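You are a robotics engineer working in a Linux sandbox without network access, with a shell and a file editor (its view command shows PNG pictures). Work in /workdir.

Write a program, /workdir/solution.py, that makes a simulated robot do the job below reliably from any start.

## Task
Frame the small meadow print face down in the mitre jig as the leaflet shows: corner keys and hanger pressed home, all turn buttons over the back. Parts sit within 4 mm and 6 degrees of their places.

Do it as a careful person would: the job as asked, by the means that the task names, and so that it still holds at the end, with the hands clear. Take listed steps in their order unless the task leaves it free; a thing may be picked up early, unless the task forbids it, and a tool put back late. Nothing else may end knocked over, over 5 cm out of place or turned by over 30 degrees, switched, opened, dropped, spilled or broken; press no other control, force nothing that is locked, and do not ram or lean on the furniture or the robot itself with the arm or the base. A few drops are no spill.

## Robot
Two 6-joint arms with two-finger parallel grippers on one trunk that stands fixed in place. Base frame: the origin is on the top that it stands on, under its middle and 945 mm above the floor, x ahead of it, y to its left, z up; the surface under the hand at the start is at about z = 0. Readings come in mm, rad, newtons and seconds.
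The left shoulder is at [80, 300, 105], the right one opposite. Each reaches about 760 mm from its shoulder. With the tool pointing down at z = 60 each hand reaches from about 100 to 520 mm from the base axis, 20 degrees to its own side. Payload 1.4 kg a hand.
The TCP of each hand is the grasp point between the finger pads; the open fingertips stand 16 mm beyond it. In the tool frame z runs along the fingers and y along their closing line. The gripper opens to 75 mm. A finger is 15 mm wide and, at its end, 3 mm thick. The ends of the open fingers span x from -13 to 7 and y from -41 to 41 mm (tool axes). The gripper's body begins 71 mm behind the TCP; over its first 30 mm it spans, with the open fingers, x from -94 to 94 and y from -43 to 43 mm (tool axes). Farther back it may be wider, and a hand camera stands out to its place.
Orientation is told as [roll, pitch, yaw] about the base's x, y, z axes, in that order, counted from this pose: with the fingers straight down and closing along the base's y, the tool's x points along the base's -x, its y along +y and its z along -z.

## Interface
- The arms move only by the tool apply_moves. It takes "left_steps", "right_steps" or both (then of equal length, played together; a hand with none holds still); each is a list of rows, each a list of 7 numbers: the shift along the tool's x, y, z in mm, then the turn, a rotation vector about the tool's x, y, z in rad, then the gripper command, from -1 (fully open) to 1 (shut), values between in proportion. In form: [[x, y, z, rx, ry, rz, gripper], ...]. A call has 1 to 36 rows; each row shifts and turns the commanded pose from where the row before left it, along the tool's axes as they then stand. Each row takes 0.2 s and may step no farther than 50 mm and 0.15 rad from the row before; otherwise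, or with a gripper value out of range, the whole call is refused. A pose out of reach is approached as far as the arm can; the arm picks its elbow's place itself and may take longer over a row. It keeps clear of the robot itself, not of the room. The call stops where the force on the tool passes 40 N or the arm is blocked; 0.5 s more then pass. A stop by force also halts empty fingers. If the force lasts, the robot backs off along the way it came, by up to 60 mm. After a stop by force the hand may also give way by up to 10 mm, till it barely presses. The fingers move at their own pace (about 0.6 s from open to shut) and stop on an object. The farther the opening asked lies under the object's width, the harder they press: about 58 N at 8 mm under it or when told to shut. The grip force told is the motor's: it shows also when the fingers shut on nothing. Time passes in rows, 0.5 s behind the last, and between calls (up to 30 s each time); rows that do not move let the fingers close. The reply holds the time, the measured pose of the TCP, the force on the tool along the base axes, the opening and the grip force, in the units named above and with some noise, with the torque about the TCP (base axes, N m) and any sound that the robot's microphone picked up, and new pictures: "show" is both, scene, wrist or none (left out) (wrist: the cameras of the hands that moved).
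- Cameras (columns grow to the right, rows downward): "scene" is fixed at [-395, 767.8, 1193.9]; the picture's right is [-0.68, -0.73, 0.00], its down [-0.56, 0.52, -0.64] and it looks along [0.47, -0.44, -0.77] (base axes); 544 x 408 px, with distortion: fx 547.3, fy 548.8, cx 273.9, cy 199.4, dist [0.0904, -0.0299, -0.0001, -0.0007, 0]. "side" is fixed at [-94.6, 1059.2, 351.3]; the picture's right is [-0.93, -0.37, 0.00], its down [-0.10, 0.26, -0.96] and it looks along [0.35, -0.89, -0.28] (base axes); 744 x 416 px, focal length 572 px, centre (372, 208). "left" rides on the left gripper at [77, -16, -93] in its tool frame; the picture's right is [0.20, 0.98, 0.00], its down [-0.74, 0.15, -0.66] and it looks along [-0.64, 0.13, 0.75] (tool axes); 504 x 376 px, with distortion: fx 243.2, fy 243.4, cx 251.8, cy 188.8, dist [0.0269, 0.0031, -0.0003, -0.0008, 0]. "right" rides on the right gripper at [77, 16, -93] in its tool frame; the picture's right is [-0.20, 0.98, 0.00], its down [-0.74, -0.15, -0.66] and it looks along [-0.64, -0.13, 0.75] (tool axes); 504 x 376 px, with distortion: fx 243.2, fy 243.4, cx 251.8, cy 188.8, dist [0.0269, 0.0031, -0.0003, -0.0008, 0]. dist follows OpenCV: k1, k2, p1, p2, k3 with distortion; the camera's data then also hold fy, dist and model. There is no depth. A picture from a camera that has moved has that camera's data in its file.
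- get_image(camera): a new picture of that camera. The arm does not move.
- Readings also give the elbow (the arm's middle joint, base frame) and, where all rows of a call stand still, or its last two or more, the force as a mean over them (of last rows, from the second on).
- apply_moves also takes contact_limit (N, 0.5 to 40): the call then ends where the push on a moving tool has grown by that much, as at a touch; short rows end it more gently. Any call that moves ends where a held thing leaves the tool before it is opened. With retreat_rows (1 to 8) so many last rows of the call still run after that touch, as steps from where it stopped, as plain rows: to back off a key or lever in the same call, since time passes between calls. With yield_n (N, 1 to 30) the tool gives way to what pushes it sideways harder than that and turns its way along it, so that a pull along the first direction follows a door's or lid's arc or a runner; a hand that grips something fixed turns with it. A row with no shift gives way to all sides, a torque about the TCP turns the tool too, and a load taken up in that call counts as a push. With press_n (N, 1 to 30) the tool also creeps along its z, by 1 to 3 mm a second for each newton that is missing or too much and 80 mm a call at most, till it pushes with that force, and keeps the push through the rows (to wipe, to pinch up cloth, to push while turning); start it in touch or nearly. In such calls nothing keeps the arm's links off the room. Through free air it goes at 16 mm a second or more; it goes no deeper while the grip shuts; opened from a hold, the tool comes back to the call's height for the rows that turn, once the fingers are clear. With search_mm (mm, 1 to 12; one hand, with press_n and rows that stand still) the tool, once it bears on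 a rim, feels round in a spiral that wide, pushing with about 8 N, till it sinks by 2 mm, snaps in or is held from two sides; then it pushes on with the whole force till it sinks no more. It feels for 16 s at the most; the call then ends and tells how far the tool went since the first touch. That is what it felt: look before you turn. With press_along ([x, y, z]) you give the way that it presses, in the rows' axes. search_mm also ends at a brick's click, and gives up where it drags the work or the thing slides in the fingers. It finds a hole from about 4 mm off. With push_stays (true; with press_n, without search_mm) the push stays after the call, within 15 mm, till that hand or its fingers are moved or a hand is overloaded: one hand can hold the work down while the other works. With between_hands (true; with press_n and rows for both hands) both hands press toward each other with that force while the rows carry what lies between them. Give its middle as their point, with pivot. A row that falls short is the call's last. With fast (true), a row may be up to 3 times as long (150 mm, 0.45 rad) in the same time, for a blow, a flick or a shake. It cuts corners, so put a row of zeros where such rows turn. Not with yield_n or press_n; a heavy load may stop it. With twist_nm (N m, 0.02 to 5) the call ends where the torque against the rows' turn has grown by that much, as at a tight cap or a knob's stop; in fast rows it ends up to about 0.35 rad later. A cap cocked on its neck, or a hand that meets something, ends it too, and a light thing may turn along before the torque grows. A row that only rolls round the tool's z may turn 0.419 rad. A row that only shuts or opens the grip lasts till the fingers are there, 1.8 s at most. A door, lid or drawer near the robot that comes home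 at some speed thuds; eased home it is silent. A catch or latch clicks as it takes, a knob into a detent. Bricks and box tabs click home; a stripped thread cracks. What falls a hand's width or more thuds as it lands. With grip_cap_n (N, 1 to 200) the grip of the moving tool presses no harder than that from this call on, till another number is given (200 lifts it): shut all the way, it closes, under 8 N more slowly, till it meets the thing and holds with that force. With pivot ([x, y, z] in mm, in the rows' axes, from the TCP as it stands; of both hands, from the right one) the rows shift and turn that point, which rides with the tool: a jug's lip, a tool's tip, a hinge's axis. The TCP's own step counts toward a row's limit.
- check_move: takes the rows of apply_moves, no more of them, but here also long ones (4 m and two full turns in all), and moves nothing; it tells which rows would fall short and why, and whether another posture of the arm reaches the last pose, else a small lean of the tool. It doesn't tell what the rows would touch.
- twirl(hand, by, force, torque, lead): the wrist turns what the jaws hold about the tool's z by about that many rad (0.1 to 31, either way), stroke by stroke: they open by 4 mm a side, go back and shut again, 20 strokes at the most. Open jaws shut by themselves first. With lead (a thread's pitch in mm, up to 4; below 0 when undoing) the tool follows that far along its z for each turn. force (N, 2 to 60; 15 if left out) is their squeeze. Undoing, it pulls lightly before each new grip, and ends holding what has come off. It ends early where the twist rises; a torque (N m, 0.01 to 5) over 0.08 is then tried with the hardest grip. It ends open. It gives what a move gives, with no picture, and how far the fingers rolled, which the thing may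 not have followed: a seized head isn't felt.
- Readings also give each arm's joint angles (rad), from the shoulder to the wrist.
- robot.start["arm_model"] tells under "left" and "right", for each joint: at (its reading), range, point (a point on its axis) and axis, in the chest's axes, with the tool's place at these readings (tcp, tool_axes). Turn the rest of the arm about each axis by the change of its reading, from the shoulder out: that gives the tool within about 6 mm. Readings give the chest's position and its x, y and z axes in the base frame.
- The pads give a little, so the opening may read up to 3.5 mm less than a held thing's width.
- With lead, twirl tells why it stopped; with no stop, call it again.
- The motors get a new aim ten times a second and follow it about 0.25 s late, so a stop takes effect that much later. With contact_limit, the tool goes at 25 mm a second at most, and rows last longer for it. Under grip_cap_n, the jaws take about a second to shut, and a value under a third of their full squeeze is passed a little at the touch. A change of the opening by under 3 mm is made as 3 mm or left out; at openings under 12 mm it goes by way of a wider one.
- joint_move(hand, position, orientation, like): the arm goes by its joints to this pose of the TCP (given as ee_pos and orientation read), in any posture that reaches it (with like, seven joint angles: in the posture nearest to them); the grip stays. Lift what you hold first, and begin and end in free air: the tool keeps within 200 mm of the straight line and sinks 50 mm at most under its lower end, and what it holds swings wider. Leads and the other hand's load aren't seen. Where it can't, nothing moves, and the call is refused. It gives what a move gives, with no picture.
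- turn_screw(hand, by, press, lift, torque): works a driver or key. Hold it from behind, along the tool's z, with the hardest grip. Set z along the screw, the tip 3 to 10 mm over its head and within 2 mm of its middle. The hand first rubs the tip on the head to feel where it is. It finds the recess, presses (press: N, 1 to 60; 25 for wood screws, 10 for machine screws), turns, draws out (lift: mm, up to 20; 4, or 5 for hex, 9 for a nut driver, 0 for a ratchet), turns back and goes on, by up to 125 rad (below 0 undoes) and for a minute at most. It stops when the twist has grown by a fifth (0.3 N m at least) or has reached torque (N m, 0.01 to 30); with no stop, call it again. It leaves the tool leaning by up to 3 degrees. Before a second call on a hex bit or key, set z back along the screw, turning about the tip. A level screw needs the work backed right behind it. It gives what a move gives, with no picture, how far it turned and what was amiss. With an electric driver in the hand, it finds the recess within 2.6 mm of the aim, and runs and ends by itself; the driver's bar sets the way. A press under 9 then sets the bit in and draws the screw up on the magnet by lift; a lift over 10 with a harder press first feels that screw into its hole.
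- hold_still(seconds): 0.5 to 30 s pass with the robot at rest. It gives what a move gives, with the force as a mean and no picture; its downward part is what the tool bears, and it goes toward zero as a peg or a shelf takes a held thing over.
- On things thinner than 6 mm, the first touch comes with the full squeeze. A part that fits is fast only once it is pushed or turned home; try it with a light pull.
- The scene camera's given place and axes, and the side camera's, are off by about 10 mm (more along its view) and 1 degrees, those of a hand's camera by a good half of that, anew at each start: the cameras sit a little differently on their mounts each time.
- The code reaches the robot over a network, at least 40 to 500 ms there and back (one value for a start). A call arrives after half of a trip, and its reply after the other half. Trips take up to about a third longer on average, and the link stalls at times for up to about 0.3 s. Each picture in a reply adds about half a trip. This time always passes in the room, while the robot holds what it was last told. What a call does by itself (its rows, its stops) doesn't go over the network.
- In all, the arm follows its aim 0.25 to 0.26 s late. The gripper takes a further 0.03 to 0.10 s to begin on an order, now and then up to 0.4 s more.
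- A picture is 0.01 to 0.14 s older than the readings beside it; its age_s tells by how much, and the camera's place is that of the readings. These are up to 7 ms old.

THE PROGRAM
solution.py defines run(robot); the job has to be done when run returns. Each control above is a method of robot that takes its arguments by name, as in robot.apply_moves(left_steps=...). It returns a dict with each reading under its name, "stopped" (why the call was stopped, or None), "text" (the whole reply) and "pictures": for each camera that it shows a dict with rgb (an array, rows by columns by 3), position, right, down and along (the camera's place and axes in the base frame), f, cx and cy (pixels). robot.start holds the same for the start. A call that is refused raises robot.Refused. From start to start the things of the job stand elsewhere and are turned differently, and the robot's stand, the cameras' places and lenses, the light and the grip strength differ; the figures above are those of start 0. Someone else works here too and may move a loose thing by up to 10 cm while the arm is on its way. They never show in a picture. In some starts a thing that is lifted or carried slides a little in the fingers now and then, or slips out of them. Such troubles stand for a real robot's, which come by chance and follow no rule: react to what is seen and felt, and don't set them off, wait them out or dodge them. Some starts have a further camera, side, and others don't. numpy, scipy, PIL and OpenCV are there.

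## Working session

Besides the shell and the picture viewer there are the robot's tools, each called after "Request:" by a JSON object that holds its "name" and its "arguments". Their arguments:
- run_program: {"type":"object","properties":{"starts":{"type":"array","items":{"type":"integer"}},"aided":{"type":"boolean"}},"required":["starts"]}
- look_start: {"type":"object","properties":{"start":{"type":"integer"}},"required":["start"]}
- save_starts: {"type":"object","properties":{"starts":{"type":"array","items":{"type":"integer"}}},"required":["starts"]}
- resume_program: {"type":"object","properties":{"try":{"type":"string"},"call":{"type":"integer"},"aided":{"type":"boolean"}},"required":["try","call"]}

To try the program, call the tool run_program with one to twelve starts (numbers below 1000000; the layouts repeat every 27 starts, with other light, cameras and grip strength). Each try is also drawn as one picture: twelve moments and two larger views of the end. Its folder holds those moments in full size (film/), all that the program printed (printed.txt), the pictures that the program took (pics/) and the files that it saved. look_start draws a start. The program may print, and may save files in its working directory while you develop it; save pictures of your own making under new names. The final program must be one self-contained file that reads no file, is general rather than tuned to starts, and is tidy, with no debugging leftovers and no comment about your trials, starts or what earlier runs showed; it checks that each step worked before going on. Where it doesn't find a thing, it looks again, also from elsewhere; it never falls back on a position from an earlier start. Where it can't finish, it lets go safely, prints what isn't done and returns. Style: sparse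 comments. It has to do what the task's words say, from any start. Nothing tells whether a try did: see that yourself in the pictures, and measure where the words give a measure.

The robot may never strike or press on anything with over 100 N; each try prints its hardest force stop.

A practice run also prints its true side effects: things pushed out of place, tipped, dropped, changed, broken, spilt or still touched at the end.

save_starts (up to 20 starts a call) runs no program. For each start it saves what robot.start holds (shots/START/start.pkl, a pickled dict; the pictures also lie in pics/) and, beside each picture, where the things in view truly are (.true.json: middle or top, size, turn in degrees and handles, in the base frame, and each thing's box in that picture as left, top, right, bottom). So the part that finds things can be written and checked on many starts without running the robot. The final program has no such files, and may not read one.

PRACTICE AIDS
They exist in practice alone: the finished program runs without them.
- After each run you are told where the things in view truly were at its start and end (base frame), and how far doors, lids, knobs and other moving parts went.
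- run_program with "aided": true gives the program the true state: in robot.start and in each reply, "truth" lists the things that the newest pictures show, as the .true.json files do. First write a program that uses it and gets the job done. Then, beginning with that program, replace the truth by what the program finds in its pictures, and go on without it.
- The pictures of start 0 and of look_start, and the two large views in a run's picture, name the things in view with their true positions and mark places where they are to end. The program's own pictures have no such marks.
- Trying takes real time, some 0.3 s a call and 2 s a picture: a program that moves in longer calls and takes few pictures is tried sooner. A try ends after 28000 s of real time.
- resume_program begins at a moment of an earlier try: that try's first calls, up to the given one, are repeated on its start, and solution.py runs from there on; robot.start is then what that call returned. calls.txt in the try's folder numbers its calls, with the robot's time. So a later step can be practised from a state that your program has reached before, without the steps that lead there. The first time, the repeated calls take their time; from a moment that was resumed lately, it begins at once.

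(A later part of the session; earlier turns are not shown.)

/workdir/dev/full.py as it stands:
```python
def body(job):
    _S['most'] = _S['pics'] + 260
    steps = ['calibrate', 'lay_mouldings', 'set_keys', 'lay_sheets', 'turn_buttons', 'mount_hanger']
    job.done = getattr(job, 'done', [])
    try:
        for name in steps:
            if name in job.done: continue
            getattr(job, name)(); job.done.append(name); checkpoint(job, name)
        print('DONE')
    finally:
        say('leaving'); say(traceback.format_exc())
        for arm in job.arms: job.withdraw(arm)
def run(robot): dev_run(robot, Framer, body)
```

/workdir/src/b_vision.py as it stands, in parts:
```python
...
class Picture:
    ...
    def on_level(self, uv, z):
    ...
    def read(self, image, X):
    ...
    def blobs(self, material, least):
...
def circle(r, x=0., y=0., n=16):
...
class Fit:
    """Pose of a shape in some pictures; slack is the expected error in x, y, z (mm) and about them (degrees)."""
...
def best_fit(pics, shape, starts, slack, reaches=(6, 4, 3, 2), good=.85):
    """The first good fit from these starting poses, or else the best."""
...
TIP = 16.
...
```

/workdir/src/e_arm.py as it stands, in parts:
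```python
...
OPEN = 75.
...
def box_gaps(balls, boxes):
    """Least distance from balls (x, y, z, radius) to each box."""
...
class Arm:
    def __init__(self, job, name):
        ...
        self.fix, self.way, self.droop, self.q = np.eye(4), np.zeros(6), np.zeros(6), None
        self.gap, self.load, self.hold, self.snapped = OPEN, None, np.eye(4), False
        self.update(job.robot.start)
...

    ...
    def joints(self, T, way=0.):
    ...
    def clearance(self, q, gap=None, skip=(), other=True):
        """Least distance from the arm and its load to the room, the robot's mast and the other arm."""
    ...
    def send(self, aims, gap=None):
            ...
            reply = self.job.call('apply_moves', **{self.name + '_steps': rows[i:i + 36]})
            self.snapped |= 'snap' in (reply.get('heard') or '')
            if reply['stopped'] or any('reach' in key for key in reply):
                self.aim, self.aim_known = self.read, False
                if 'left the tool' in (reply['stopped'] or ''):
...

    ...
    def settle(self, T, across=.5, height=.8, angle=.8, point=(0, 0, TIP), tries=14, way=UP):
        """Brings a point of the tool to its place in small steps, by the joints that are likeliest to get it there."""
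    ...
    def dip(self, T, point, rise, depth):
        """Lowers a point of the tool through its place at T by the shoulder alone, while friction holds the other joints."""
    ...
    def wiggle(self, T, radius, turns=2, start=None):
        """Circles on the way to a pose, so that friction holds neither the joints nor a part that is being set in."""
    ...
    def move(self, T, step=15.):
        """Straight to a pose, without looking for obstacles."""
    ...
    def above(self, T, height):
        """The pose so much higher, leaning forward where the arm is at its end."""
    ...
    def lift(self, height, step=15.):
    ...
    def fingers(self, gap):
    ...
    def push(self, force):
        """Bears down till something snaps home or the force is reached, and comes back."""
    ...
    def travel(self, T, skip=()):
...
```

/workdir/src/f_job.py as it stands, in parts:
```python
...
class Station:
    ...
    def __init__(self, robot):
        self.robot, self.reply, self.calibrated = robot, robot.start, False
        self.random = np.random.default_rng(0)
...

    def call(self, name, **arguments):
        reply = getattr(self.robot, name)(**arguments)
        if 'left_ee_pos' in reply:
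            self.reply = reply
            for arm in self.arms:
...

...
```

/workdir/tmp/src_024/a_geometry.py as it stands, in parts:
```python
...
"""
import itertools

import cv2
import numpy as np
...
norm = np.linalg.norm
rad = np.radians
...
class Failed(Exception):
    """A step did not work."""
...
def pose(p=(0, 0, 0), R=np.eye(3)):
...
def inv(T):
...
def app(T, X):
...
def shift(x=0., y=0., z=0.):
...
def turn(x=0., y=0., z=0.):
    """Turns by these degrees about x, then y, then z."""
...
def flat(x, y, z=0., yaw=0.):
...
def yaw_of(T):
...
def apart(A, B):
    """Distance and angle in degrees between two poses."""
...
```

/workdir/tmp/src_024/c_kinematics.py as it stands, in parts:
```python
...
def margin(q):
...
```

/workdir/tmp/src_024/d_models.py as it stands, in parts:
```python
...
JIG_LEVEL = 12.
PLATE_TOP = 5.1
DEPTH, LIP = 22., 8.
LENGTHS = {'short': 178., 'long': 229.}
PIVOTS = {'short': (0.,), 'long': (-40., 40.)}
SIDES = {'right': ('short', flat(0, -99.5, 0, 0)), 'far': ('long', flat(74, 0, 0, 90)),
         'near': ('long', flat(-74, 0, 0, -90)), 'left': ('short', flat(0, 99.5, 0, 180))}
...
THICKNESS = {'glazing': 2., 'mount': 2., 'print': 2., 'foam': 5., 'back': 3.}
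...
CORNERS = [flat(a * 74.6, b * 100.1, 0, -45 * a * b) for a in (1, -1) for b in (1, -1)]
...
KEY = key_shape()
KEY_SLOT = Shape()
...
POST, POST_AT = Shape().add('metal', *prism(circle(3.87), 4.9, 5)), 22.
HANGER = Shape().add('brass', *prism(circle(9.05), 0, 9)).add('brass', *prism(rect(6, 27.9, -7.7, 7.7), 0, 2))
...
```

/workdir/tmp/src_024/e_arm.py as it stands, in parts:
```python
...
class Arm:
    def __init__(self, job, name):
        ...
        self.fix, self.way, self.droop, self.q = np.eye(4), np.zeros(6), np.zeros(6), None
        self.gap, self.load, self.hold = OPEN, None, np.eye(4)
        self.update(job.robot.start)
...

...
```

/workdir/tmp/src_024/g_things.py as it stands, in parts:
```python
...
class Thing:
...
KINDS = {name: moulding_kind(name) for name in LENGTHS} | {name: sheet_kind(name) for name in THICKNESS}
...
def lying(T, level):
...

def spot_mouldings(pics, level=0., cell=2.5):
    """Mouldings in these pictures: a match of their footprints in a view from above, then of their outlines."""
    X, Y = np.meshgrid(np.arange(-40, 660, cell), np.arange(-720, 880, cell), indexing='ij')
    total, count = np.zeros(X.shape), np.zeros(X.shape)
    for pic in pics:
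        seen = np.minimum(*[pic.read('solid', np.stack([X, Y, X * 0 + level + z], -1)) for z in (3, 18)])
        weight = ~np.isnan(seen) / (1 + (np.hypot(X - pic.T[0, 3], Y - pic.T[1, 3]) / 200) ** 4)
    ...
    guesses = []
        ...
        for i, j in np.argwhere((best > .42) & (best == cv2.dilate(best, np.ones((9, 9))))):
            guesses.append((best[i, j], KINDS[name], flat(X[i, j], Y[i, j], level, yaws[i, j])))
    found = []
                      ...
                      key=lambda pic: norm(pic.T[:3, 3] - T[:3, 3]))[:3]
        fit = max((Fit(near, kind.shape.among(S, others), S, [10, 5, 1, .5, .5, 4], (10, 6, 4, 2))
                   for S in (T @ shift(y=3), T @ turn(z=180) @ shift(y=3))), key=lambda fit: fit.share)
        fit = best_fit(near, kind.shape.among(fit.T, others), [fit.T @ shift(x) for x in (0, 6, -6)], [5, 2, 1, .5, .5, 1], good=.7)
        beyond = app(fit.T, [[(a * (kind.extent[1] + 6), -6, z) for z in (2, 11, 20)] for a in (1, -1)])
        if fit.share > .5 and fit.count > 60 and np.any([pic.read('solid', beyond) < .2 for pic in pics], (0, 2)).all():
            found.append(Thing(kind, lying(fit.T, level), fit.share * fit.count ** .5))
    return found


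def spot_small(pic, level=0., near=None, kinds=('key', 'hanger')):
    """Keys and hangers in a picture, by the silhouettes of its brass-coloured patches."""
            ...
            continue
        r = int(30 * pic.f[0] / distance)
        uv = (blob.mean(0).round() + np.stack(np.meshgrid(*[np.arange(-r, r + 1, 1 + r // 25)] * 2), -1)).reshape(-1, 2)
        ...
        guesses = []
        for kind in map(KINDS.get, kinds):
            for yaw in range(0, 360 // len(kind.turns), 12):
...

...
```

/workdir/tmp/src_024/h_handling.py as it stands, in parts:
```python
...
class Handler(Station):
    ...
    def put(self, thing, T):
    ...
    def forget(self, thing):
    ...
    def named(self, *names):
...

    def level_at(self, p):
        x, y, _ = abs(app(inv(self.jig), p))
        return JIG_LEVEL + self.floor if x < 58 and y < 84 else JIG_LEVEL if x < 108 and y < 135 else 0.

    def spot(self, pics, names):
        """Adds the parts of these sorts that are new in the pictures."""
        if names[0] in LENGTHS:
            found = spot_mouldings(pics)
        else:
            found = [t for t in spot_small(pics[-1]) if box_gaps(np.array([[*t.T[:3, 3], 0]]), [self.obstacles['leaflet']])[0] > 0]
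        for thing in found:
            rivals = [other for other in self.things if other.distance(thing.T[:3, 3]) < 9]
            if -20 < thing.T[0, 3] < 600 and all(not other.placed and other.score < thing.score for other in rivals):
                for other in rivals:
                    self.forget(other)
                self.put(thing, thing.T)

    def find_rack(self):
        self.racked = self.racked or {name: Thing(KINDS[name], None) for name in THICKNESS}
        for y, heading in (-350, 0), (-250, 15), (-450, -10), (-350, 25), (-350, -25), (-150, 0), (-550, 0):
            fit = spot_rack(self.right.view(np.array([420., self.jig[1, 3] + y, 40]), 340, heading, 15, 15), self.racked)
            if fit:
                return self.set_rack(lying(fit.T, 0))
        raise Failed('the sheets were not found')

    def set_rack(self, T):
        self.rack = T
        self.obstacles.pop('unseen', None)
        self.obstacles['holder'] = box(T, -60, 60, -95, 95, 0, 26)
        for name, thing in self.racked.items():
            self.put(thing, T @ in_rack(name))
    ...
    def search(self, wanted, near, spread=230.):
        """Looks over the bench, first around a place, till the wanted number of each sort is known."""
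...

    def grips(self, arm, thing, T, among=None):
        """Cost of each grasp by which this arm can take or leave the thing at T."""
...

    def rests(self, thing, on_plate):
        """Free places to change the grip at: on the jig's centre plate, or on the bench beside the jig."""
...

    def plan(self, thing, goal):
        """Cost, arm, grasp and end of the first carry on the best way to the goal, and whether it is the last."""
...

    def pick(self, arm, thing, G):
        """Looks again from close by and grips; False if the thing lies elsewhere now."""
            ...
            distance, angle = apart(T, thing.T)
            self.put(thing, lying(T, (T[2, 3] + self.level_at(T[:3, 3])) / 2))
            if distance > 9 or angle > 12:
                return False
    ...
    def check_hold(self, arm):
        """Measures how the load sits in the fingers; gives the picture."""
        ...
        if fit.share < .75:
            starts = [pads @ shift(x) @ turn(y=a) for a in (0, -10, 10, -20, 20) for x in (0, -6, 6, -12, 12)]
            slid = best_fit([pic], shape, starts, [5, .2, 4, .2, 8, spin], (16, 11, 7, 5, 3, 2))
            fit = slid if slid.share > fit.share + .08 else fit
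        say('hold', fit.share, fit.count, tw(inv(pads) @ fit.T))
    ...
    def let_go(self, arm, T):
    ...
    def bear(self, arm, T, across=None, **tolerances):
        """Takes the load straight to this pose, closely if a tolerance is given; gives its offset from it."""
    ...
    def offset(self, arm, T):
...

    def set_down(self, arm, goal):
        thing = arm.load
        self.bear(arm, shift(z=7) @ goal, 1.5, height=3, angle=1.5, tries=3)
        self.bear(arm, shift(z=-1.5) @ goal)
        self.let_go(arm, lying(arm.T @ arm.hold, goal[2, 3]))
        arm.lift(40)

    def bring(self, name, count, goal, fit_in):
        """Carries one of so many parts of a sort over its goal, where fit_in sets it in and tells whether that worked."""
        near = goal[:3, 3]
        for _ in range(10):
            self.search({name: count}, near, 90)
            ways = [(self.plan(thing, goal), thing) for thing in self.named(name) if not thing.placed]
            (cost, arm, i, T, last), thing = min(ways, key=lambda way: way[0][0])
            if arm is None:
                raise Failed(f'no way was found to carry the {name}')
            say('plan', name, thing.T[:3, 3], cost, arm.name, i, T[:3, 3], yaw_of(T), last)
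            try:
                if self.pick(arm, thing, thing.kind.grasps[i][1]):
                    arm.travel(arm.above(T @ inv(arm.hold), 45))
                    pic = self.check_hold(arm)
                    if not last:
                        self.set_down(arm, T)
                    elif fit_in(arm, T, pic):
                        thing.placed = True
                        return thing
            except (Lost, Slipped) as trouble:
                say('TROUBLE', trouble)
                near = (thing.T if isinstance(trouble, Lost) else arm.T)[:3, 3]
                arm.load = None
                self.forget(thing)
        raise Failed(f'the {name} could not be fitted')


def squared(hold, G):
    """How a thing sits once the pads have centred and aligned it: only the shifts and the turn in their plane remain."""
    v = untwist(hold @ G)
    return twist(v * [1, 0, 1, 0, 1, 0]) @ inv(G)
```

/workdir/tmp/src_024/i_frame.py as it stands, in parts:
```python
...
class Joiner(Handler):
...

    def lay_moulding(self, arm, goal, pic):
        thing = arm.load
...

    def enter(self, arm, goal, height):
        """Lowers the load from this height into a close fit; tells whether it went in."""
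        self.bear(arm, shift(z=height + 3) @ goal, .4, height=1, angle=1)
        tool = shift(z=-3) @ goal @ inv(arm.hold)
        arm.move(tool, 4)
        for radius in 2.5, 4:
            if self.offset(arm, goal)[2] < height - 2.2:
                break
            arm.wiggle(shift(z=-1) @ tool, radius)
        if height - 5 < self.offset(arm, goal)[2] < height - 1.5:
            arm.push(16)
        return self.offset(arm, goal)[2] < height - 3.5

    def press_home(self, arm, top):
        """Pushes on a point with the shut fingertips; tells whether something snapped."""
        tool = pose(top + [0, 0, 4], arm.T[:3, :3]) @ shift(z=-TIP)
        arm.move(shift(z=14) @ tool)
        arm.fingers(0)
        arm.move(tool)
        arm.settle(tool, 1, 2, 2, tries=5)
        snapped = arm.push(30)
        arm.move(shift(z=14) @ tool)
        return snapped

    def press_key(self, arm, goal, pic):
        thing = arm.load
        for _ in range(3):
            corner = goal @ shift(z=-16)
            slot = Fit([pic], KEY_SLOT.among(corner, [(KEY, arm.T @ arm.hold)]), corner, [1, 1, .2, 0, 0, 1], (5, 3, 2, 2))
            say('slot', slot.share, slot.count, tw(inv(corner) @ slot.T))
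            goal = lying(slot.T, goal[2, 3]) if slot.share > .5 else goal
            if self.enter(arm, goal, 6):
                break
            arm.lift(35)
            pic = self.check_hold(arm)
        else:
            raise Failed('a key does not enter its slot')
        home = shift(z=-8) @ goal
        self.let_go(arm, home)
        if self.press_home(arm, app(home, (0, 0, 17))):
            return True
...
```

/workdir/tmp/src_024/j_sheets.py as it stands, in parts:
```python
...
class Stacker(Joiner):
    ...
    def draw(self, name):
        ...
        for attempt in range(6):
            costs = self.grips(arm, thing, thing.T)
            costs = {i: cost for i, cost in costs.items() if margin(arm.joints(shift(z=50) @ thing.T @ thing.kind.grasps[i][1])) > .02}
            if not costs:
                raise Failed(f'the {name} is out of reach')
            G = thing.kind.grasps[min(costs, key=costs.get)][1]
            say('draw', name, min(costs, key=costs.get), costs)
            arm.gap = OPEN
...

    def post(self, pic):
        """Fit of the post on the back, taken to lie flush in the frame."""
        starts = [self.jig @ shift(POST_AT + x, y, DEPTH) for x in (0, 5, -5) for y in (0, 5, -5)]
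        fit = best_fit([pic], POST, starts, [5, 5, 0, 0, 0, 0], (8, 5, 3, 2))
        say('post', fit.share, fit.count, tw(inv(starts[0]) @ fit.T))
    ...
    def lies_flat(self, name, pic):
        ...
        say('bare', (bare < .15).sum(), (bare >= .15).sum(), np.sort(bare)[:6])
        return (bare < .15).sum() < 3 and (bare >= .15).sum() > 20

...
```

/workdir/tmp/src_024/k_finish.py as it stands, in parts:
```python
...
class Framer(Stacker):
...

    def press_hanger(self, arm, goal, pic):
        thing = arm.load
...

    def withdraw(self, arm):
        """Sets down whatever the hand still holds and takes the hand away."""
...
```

```bash
cd /workdir && cat > tools/ed.py <<'E'
def sub(f,a,b,n=1):
    f='/workdir/src/'+f if '/' not in f else f
    s=open(f).read(); assert s.count(a)>=1,(f,a); assert n==0 or s.count(a)==n,(f,a,s.count(a)); open(f,'w').write(s.replace(a,b))
def between(f,a,b,new):
    """replaces from a (inclusive) up to b (exclusive; None: the end)"""
    f='/workdir/src/'+f if '/' not in f else f
    s=open(f).read(); assert s.count(a)==1,(f,a,s.count(a)); i=s.index(a); j=len(s) if b is None else s.index(b,i+1); open(f,'w').write(s[:i]+new+s[j:])
E
python - <<'E'
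exec(open('/workdir/tools/ed.py').read())
sub('a_geometry.py',"import itertools\n","import itertools\nfrom collections import Counter\n")
f='e_arm.py'
sub(f,"self.gap, self.load, self.hold, self.snapped = OPEN, None, np.eye(4), False","self.gap, self.load, self.hold = OPEN, None, np.eye(4)")
sub(f,"""            self.snapped |= 'snap' in (reply.get('heard') or '')
""","")
sub(f,"self.snapped","self.job.snapped",0)
f='f_job.py'
sub(f,"self.robot, self.reply, self.calibrated = robot, robot.start, False","self.robot, self.reply, self.calibrated, self.snapped = robot, robot.start, False, False")
sub(f,"""        if 'left_ee_pos' in reply:
""","""        self.snapped |= 'snap' in (reply.get('heard') or '')
        if 'left_ee_pos' in reply:
""")
f='g_things.py'
sub(f,"def spot_mouldings(pics, level=0., cell=2.5):","def spot_mouldings(pics, jig, cell=2.5):")
sub(f,"""    total, count = np.zeros(X.shape), np.zeros(X.shape)
""","""    on_jig = (abs(app(inv(jig), np.stack([X, Y, X * 0], -1))[..., :2]) < [108, 135]).all(-1)
    level, total, count = on_jig * (JIG_LEVEL + PLATE_TOP), np.zeros(X.shape), np.zeros(X.shape)
""")
sub(f,"X * 0 + level + z","level + z")
sub(f,"flat(X[i, j], Y[i, j], level, yaws[i, j])","flat(X[i, j], Y[i, j], level[i, j], yaws[i, j])")
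sub(f,"""        fit = max((Fit(near, kind.shape.among(S, others), S, [10, 5, 1, .5, .5, 4], (10, 6, 4, 2))
""","""        slack = [6, 4, 6] if T[2, 3] else [1, .5, .5]
        fit = max((Fit(near, kind.shape.among(S, others), S, [10, 5, *slack, 4], (10, 6, 4, 2))
""")
sub(f,"[5, 2, 1, .5, .5, 1], good=.7)","[5, 2, *slack, 1], good=.7)")
sub(f,"found.append(Thing(kind, lying(fit.T, level), fit.share * fit.count ** .5))\n    return found\n\n\ndef spot_small","found.append(Thing(kind, fit.T if T[2, 3] else lying(fit.T, 0), fit.share * fit.count ** .5))\n    return found\n\n\ndef spot_small")
between(f,"def spot_small","        r = int(30 * pic.f[0]",'''def spot_small(pic, ground):
    """Keys and hangers in a picture, by the silhouettes of its brass-coloured patches."""
    found = []
    for blob in pic.blobs('brass', 35):
        level = ground(pic, blob.mean(0))
        if level is None:
            continue
        middle = pic.on_level(blob.mean(0), level + 7)
        distance = norm(middle - pic.T[:3, 3])
        if distance > 430 or not 100 < len(blob) * (distance / pic.f[0]) ** 2 < 900:
            continue
''')
sub(f,"for kind in map(KINDS.get, kinds):","for kind in KINDS['key'], KINDS['hanger']:")

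f='h_handling.py'
between(f,"    def level_at","    def find_rack",'''    def level_at(self, p):
        x, y, _ = abs(app(inv(self.jig), p))
        if any(thing.placed and thing.distance([*p[:2], JIG_LEVEL + LIP]) < -3 for thing in self.named(*LENGTHS)):
            return JIG_LEVEL + DEPTH
        return JIG_LEVEL + self.floor if x < 60 and y < 86 else JIG_LEVEL if x < 108 and y < 135 else 0.

    def ground(self, pic, uv):
        """Height of the ground under a small brass part at this pixel; None where the brass belongs to something else."""
        fixed = [app(self.jig @ slot, (x, 2, 0)) for name, slot in SIDES.values() for x in PIVOTS[name]]
        fixed += [thing.T[:3, 3] for thing in self.named('key') if thing.placed]
        if norm((pic.on_level(uv, JIG_LEVEL + DEPTH + 3) - fixed)[:, :2], axis=1).min() < 21:
            return None
        if self.floor == PLATE_TOP and norm((pic.on_level(uv, JIG_LEVEL + PLATE_TOP) - self.jig[:3, 3])[:2]) < 28:
            return None
        levels = JIG_LEVEL + DEPTH, JIG_LEVEL + self.floor, JIG_LEVEL
        level = next((z for z in levels if self.level_at(pic.on_level(uv, z + 7)) == z), 0.)
        ball = np.array([[*pic.on_level(uv, level + 7), 0]])
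        return level if box_gaps(ball, [self.obstacles['leaflet'], self.obstacles['holder']]).min() > 0 else None

    def spot(self, pics, names):
        """Adds the parts of these sorts that are new in the pictures."""
        long = names[0] in LENGTHS
        for thing in spot_mouldings(pics, self.jig) if long else spot_small(pics[-1], self.ground):
            rivals = [other for other in self.named(*(LENGTHS if long else ('key', 'hanger'))) if other.distance(thing.T[:3, 3]) < 9]
            if -20 < thing.T[0, 3] < 600 and all(not other.placed and other.score < thing.score for other in rivals):
                for other in rivals:
                    self.forget(other)
                self.put(thing, thing.T)

''')
between(f,"    def grips(","    def rests(",'''    def grips(self, thing, T, among=None):
        """Cost of each grip, an arm and the number of a grasp, by which the thing can be taken or left at T."""
        costs, ground = {}, ('low', 'bench', 'plate', 'jig', *(t for t in self.named(*THICKNESS) if t.placed))
        for arm, i in itertools.product(self.arms, range(len(thing.kind.grasps))) if among is None else among:
            cost, G = thing.kind.grasps[i]
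            q = arm.joints(T @ G)
            spare = margin(q) if margin(q) < .02 else min(margin(q), margin(arm.joints(shift(z=22) @ T @ G)))
            if spare > .02:
                room = arm.clearance(q, thing.kind.width + 12, (thing, *ground), False)
                if room > 1:
                    costs[arm, i] = cost + .15 / min(spare, .3) + 6 / min(room, 8)
        return costs

''')
between(f,"    def plan(","    def pick(",'''    def plan(self, thing, goal, failed):
        """Cost, grip and end of the first carry on the best way to the goal, and whether it is the last."""
        starts = {grip: cost + 6 * failed[grip] for grip, cost in self.grips(thing, thing.T).items()}
        onward, rests = {}, []

        def offer(T, grips, extra, last):
            for grip, cost in grips.items():
                if grip not in onward or cost + extra < onward[grip][0]:
                    onward[grip] = cost + extra, T, last

        def best(grips):
            ways = [(cost + onward[grip][0], grip, *onward[grip][1:]) for grip, cost in grips.items() if grip in onward]
            return min(ways, key=lambda way: way[0], default=(np.inf, None, None, False))

        for angle in thing.kind.turns:
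            offer(goal @ turn(z=angle), self.grips(thing, goal @ turn(z=angle)), 0, True)
        for on_plate, any_grip, enough in (True, False, 12), (False, False, 25), (True, True, 999), (False, True, 999):
            if not starts or best(starts)[0] < enough:
                break
            among = None if any_grip else list(starts | onward)
            rests += [(T, self.grips(thing, T, among)) for T in self.rests(thing, on_plate)]
            for T, grips in rests * 2:
                offer(T, grips, 7 + best(grips)[0], False)
        return best(starts)

''')
sub(f,"""            self.put(thing, lying(T, (T[2, 3] + self.level_at(T[:3, 3])) / 2))
""","""            level = self.level_at(T[:3, 3])
            self.put(thing, lying(T, (T[2, 3] + level) / 2) if abs(T[2, 3] - level) < 4 and T[2, 2] > np.cos(rad(2)) else T)
""")
sub(f,"""            starts = [pads @ shift(x) @ turn(y=a) for a in (0, -10, 10, -20, 20) for x in (0, -6, 6, -12, 12)]
            slid = best_fit([pic], shape, starts, [5, .2, 4, .2, 8, spin], (16, 11, 7, 5, 3, 2))
""","""            tilts = (0,) if thing.kind.name == 'key' else (0, -10, 10, -20, 20)
            starts = [pads @ shift(x) @ turn(y=a) for a in tilts for x in (0, -6, 6, -12, 12)]
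            slid = best_fit([pic], shape, starts, [5, .2, 4, .2, 8 if len(tilts) > 1 else 1, spin], (16, 11, 7, 5, 3, 2))
""")
between(f,"    def set_down(","def squared(",'''    def set_down(self, arm, goal):
        thing = arm.load
        self.bear(arm, shift(z=7) @ goal, 1.5, height=3, angle=1.5, tries=3)
        self.bear(arm, shift(z=-1.5) @ goal)
        self.let_go(arm, lying(arm.T @ arm.hold, goal[2, 3]))
        arm.lift(40)

    def carry(self, arm, goal):
        arm.travel(arm.above(goal @ inv(arm.hold), 45))
        self.check_hold(arm)

    def put_aside(self, arm):
        """Sets the load down at the nearest free place that the arm reaches with it as it is held."""
        thing = arm.load
        ground = 'low', 'bench', 'plate', 'jig', *self.named(*THICKNESS)
        for T in sorted(self.rests(thing, True) + self.rests(thing, False), key=lambda T: sum(apart(T, arm.T @ arm.hold))):
            tool = T @ inv(arm.hold)
            if min(margin(arm.joints(shift(z=z) @ tool)) for z in (0, 30)) > .08 and arm.room(tool, thing.kind.width + 12, ground) > 3:
                self.carry(arm, T)
                return self.set_down(arm, T)
        raise Failed(f'there is no place for the {thing.kind.name}')

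    def recover(self, arm, thing, trouble):
        """Frees the hand after a mishap; gives the place where the thing is likeliest to be."""
        try:
            if isinstance(trouble, (Lost, Slipped)):
                raise trouble
            if not arm.load:
                arm.fingers(max(arm.gap, thing.kind.width + 11))
            if arm.clearance(arm.q, other=False) < 5:
                arm.lift(35)
            if arm.load:
                self.put_aside(arm)
        except (Lost, Slipped):
            self.forget(thing)
            if arm.load:
                thing.T, arm.load = arm.T, None
        return thing.T[:3, 3]

    def next_carry(self, goals, failed):
        """The first goal to which a way is known, the part for it, and the way."""
        for k, (name, goal) in enumerate(goals):
            loose = [thing for thing in self.named(name) if not thing.placed]
            loose = [thing for thing in loose if thing.distance(goal[:3, 3]) < 10] or loose
            way, thing = min(((self.plan(thing, goal, failed), thing) for thing in loose), key=lambda pair: pair[0][0])
            if way[0] < np.inf:
                say('plan', name, thing.T[:3, 3], way[0], way[1][0].name, way[1][1], way[2][:3, 3], yaw_of(way[2]), way[3])
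                return k, thing, way[1:]

    def fit_all(self, goals, fit_in, near):
        """Brings a part of the named sort to each goal, where fit_in sets it in and tells whether that worked."""
        wanted, failed, spread = Counter(name for name, _ in goals), Counter(), 230.
        for _ in range(8 + 4 * len(goals)):
            self.search(wanted, near, spread)
            found = self.next_carry(goals, failed)
            if not found:
                say('TROUBLE no way', [(t.kind.name, t.T[:3, 3]) for t in self.named(*wanted) if not t.placed])
                failed['no way'] += 1
                if failed['no way'] > 2:
                    break
                for thing in [thing for thing in self.named(*wanted) if not thing.placed]:
                    self.forget(thing)
                continue
            k, thing, ((arm, i), T, last) = found
            try:
                if self.pick(arm, thing, thing.kind.grasps[i][1]):
                    self.carry(arm, T)
                    if not last:
                        self.set_down(arm, T)
                    elif fit_in(arm, T):
                        thing.placed, failed = True, Counter()
                        del goals[k]
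                        if not goals:
                            return
                    else:
                        say('TROUBLE not home')
                        failed[arm, i] += 1
            except Failed as trouble:
                say('TROUBLE', trouble)
                failed[arm, i] += 1
                near, spread = self.recover(arm, thing, trouble), 90.
        raise Failed(f'a {goals[0][0]} could not be fitted')


''')
sub('j_sheets.py',"""            costs = self.grips(arm, thing, thing.T)
            costs = {i: cost for i, cost in costs.items() if margin(arm.joints(shift(z=50) @ thing.T @ thing.kind.grasps[i][1])) > .02}
""","""            costs = {i: cost for (by, i), cost in self.grips(thing, thing.T).items()
                     if by is arm and margin(arm.joints(shift(z=50) @ thing.T @ thing.kind.grasps[i][1])) > .02}
""")
sub('j_sheets.py',"say('draw', name, min(costs, key=costs.get), costs)","say('draw', name, min(costs, key=costs.get), list(costs))")
sub('j_sheets.py',"(bare < .15).sum() < 3 and","(bare < .15).sum() < 5 and")

f='i_frame.py'
sub(f,"def lay_moulding(self, arm, goal, pic):","def lay_moulding(self, arm, goal):")
between(f,"    def enter(",None,'''    def enter(self, arm, goal, height):
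        """Lowers the load into a close fit that begins this high over the goal; gives the height at which it stays."""
        arm.dip(shift(z=height) @ goal @ inv(arm.hold), arm.hold[:3, 3], 3.5, 3.5)
        tool = shift(z=-3) @ goal @ inv(arm.hold)
        arm.move(tool, 4)
        if self.offset(arm, goal)[2] > height - 3.5:
            arm.wiggle(tool, 6)
        if height - 5 < self.offset(arm, goal)[2] < height - 2.5:
            arm.push(14)
        return self.offset(arm, goal)[2]

    def insert(self, arm, goal, height, hover, locate):
        """Sets the load into the fit that locate finds, trying beside it after a miss; gives its place."""
        self.snapped = False
        for x, y in [(0, 0)] * 2 + circle(1.3, n=4) + circle(2.4, n=6):
            self.bear(arm, shift(z=height + hover) @ goal, 1.5, height=2, angle=1, tries=4)
            pic = self.check_hold(arm)
            goal, ray = locate(arm, pic, goal), (arm.T @ arm.hold)[:3, 3] - pic.T[:3, 3]
            stay = self.enter(arm, goal @ shift(x, y), height)
            if self.snapped or stay < height - 3.5:
                return goal @ shift(x, y)
            if stay > height:  # an early touch: the load hangs farther along the camera's ray than it seemed
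                arm.hold = inv(arm.T) @ pose(ray / ray[2] * (height - 1 - stay) * .8) @ arm.T @ arm.hold
            arm.lift(hover + 3)
        raise Failed(f'the {arm.load.kind.name} does not go in')

    def press_home(self, arm, top):
        """Pushes on a point with the shut fingertips till something snaps."""
        tool = pose(top + [0, 0, 4], arm.T[:3, :3]) @ shift(z=-TIP)
        arm.move(shift(z=14) @ tool)
        arm.fingers(0)
        arm.move(tool)
        arm.settle(tool, 1, 2, 2, tries=5)
        arm.push(30)
        arm.move(shift(z=14) @ tool)

    def find_slot(self, arm, pic, goal):
        corner = goal @ shift(z=-16)
        slot = Fit([pic], KEY_SLOT.among(corner, [(KEY, arm.T @ arm.hold)]), corner, [1, 1, .2, 0, 0, .7], (4, 3, 2, 2))
        say('slot', slot.share, slot.count, tw(inv(corner) @ slot.T))
        return lying(slot.T, goal[2, 3]) if slot.share > .5 else goal

    def press_key(self, arm, goal):
        thing = arm.load
        home = shift(z=-8) @ self.insert(arm, self.find_slot(arm, arm.picture, goal), 6, 8, self.find_slot)
        self.let_go(arm, home)
        for _ in range(2):
            if not self.snapped:
                self.press_home(arm, app(home, (0, 0, 17)))
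        if self.snapped:
            arm.lift(20)
            return True
        self.stand_back(arm, thing)
        say('key', tw(inv(home) @ thing.T))
        return apart(home, thing.T)[0] < 1.8

    def lay_mouldings(self):
        self.find_rack()
        self.fit_all([(name, self.jig @ slot) for name, slot in SIDES.values()], self.lay_moulding, self.jig[:3, 3] + [0, 330, 0])

    def set_keys(self):
        near = self.jig[:3, 3] + [-40, -300, 0]
        self.search({'key': 4, 'hanger': 1}, near)
        self.fit_all([('key', self.jig @ corner @ shift(z=16)) for corner in CORNERS], self.press_key, near)


''')
f='k_finish.py'
between(f,"    def press_hanger(","    def withdraw(",'''    def find_post(self, arm, pic, goal):
        T = self.post(pic, [(HANGER, arm.T @ arm.hold)])
        return goal if T is None else pose(T[:3, 3], goal[:3, :3])

    def press_hanger(self, arm, goal):
        thing = arm.load
        goal = self.insert(arm, self.find_post(arm, arm.picture, goal), 5.5, 24, self.find_post)
        self.let_go(arm, goal)
        tool = arm.T
        self.stand_back(arm, thing)
        say('hanger', self.snapped, tw(inv(goal) @ thing.T))
        askew = abs(yaw_of(inv(self.jig) @ thing.T))
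        if not self.snapped and askew < 3 and apart(goal, thing.T)[0] < 6:
            arm.travel(shift(z=45) @ tool)
            self.press_home(arm, app(goal, (0, 0, 9)))
            self.stand_back(arm, thing)
            say('hanger', self.snapped, tw(inv(goal) @ thing.T))
        return self.snapped

    def mount_hanger(self):
        self.fit_all([('hanger', self.jig @ shift(POST_AT, 0, DEPTH))], self.press_hanger, self.jig[:3, 3] + [-40, -300, 0])
        if any(thing.placed and abs(yaw_of(inv(self.jig) @ thing.T)) > 6 for thing in self.named('hanger')):
            raise Failed('the hanger sits askew')

''')
sub('j_sheets.py',"def post(self, pic):","def post(self, pic, others=()):")
sub('j_sheets.py',"fit = best_fit([pic], POST, starts,","fit = best_fit([pic], POST.among(starts[0], others), starts,")
E
./build.sh dev/full.py; tail -c 200 src/h_handling.py | cat -A | tail -4; head -3 src/i_frame.py; head -3 src/j_sheets.py
```

```text
2046 solution.py
    v = untwist(hold @ G)$
    return twist(v * [1, 0, 1, 0, 1, 0]) @ inv(G)$
$
$
# ---------------------------------------------------------------- the frame

class Joiner(Handler):
# ---------------------------------------------------------------- the sheets

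class Stacker(Joiner):
```

```bash
cd /workdir && ls && wc -l src/*.py tools/*.py dev/full.py && ls runs | tail -20
```

```text
__pycache__
build.sh
dev
pics
runs
shots
solution.py
src
start0
tmp
tools
   105 src/a_geometry.py
   300 src/b_vision.py
    98 src/c_kinematics.py
    77 src/d_models.py
   357 src/e_arm.py
   110 src/f_job.py
   167 src/g_things.py
   360 src/h_handling.py
    85 src/i_frame.py
   202 src/j_sheets.py
   116 src/k_finish.py
    56 src/z_dev.py
     7 tools/ed.py
    16 tools/fake.py
    23 tools/geo.py
   102 tools/lib.py
    18 tools/sheet.py
    17 tools/show.py
    13 dev/full.py
  2229 total
014_start10
015_start10
016_start10
017_start10
018_start10
019_start10
020_start10
021_start10
022_start10
023_start10
024_start1
024_start2
024_start3
024_start4
024_start5
024_start7
025_start1
025_start5
026_start5
027_start5
```

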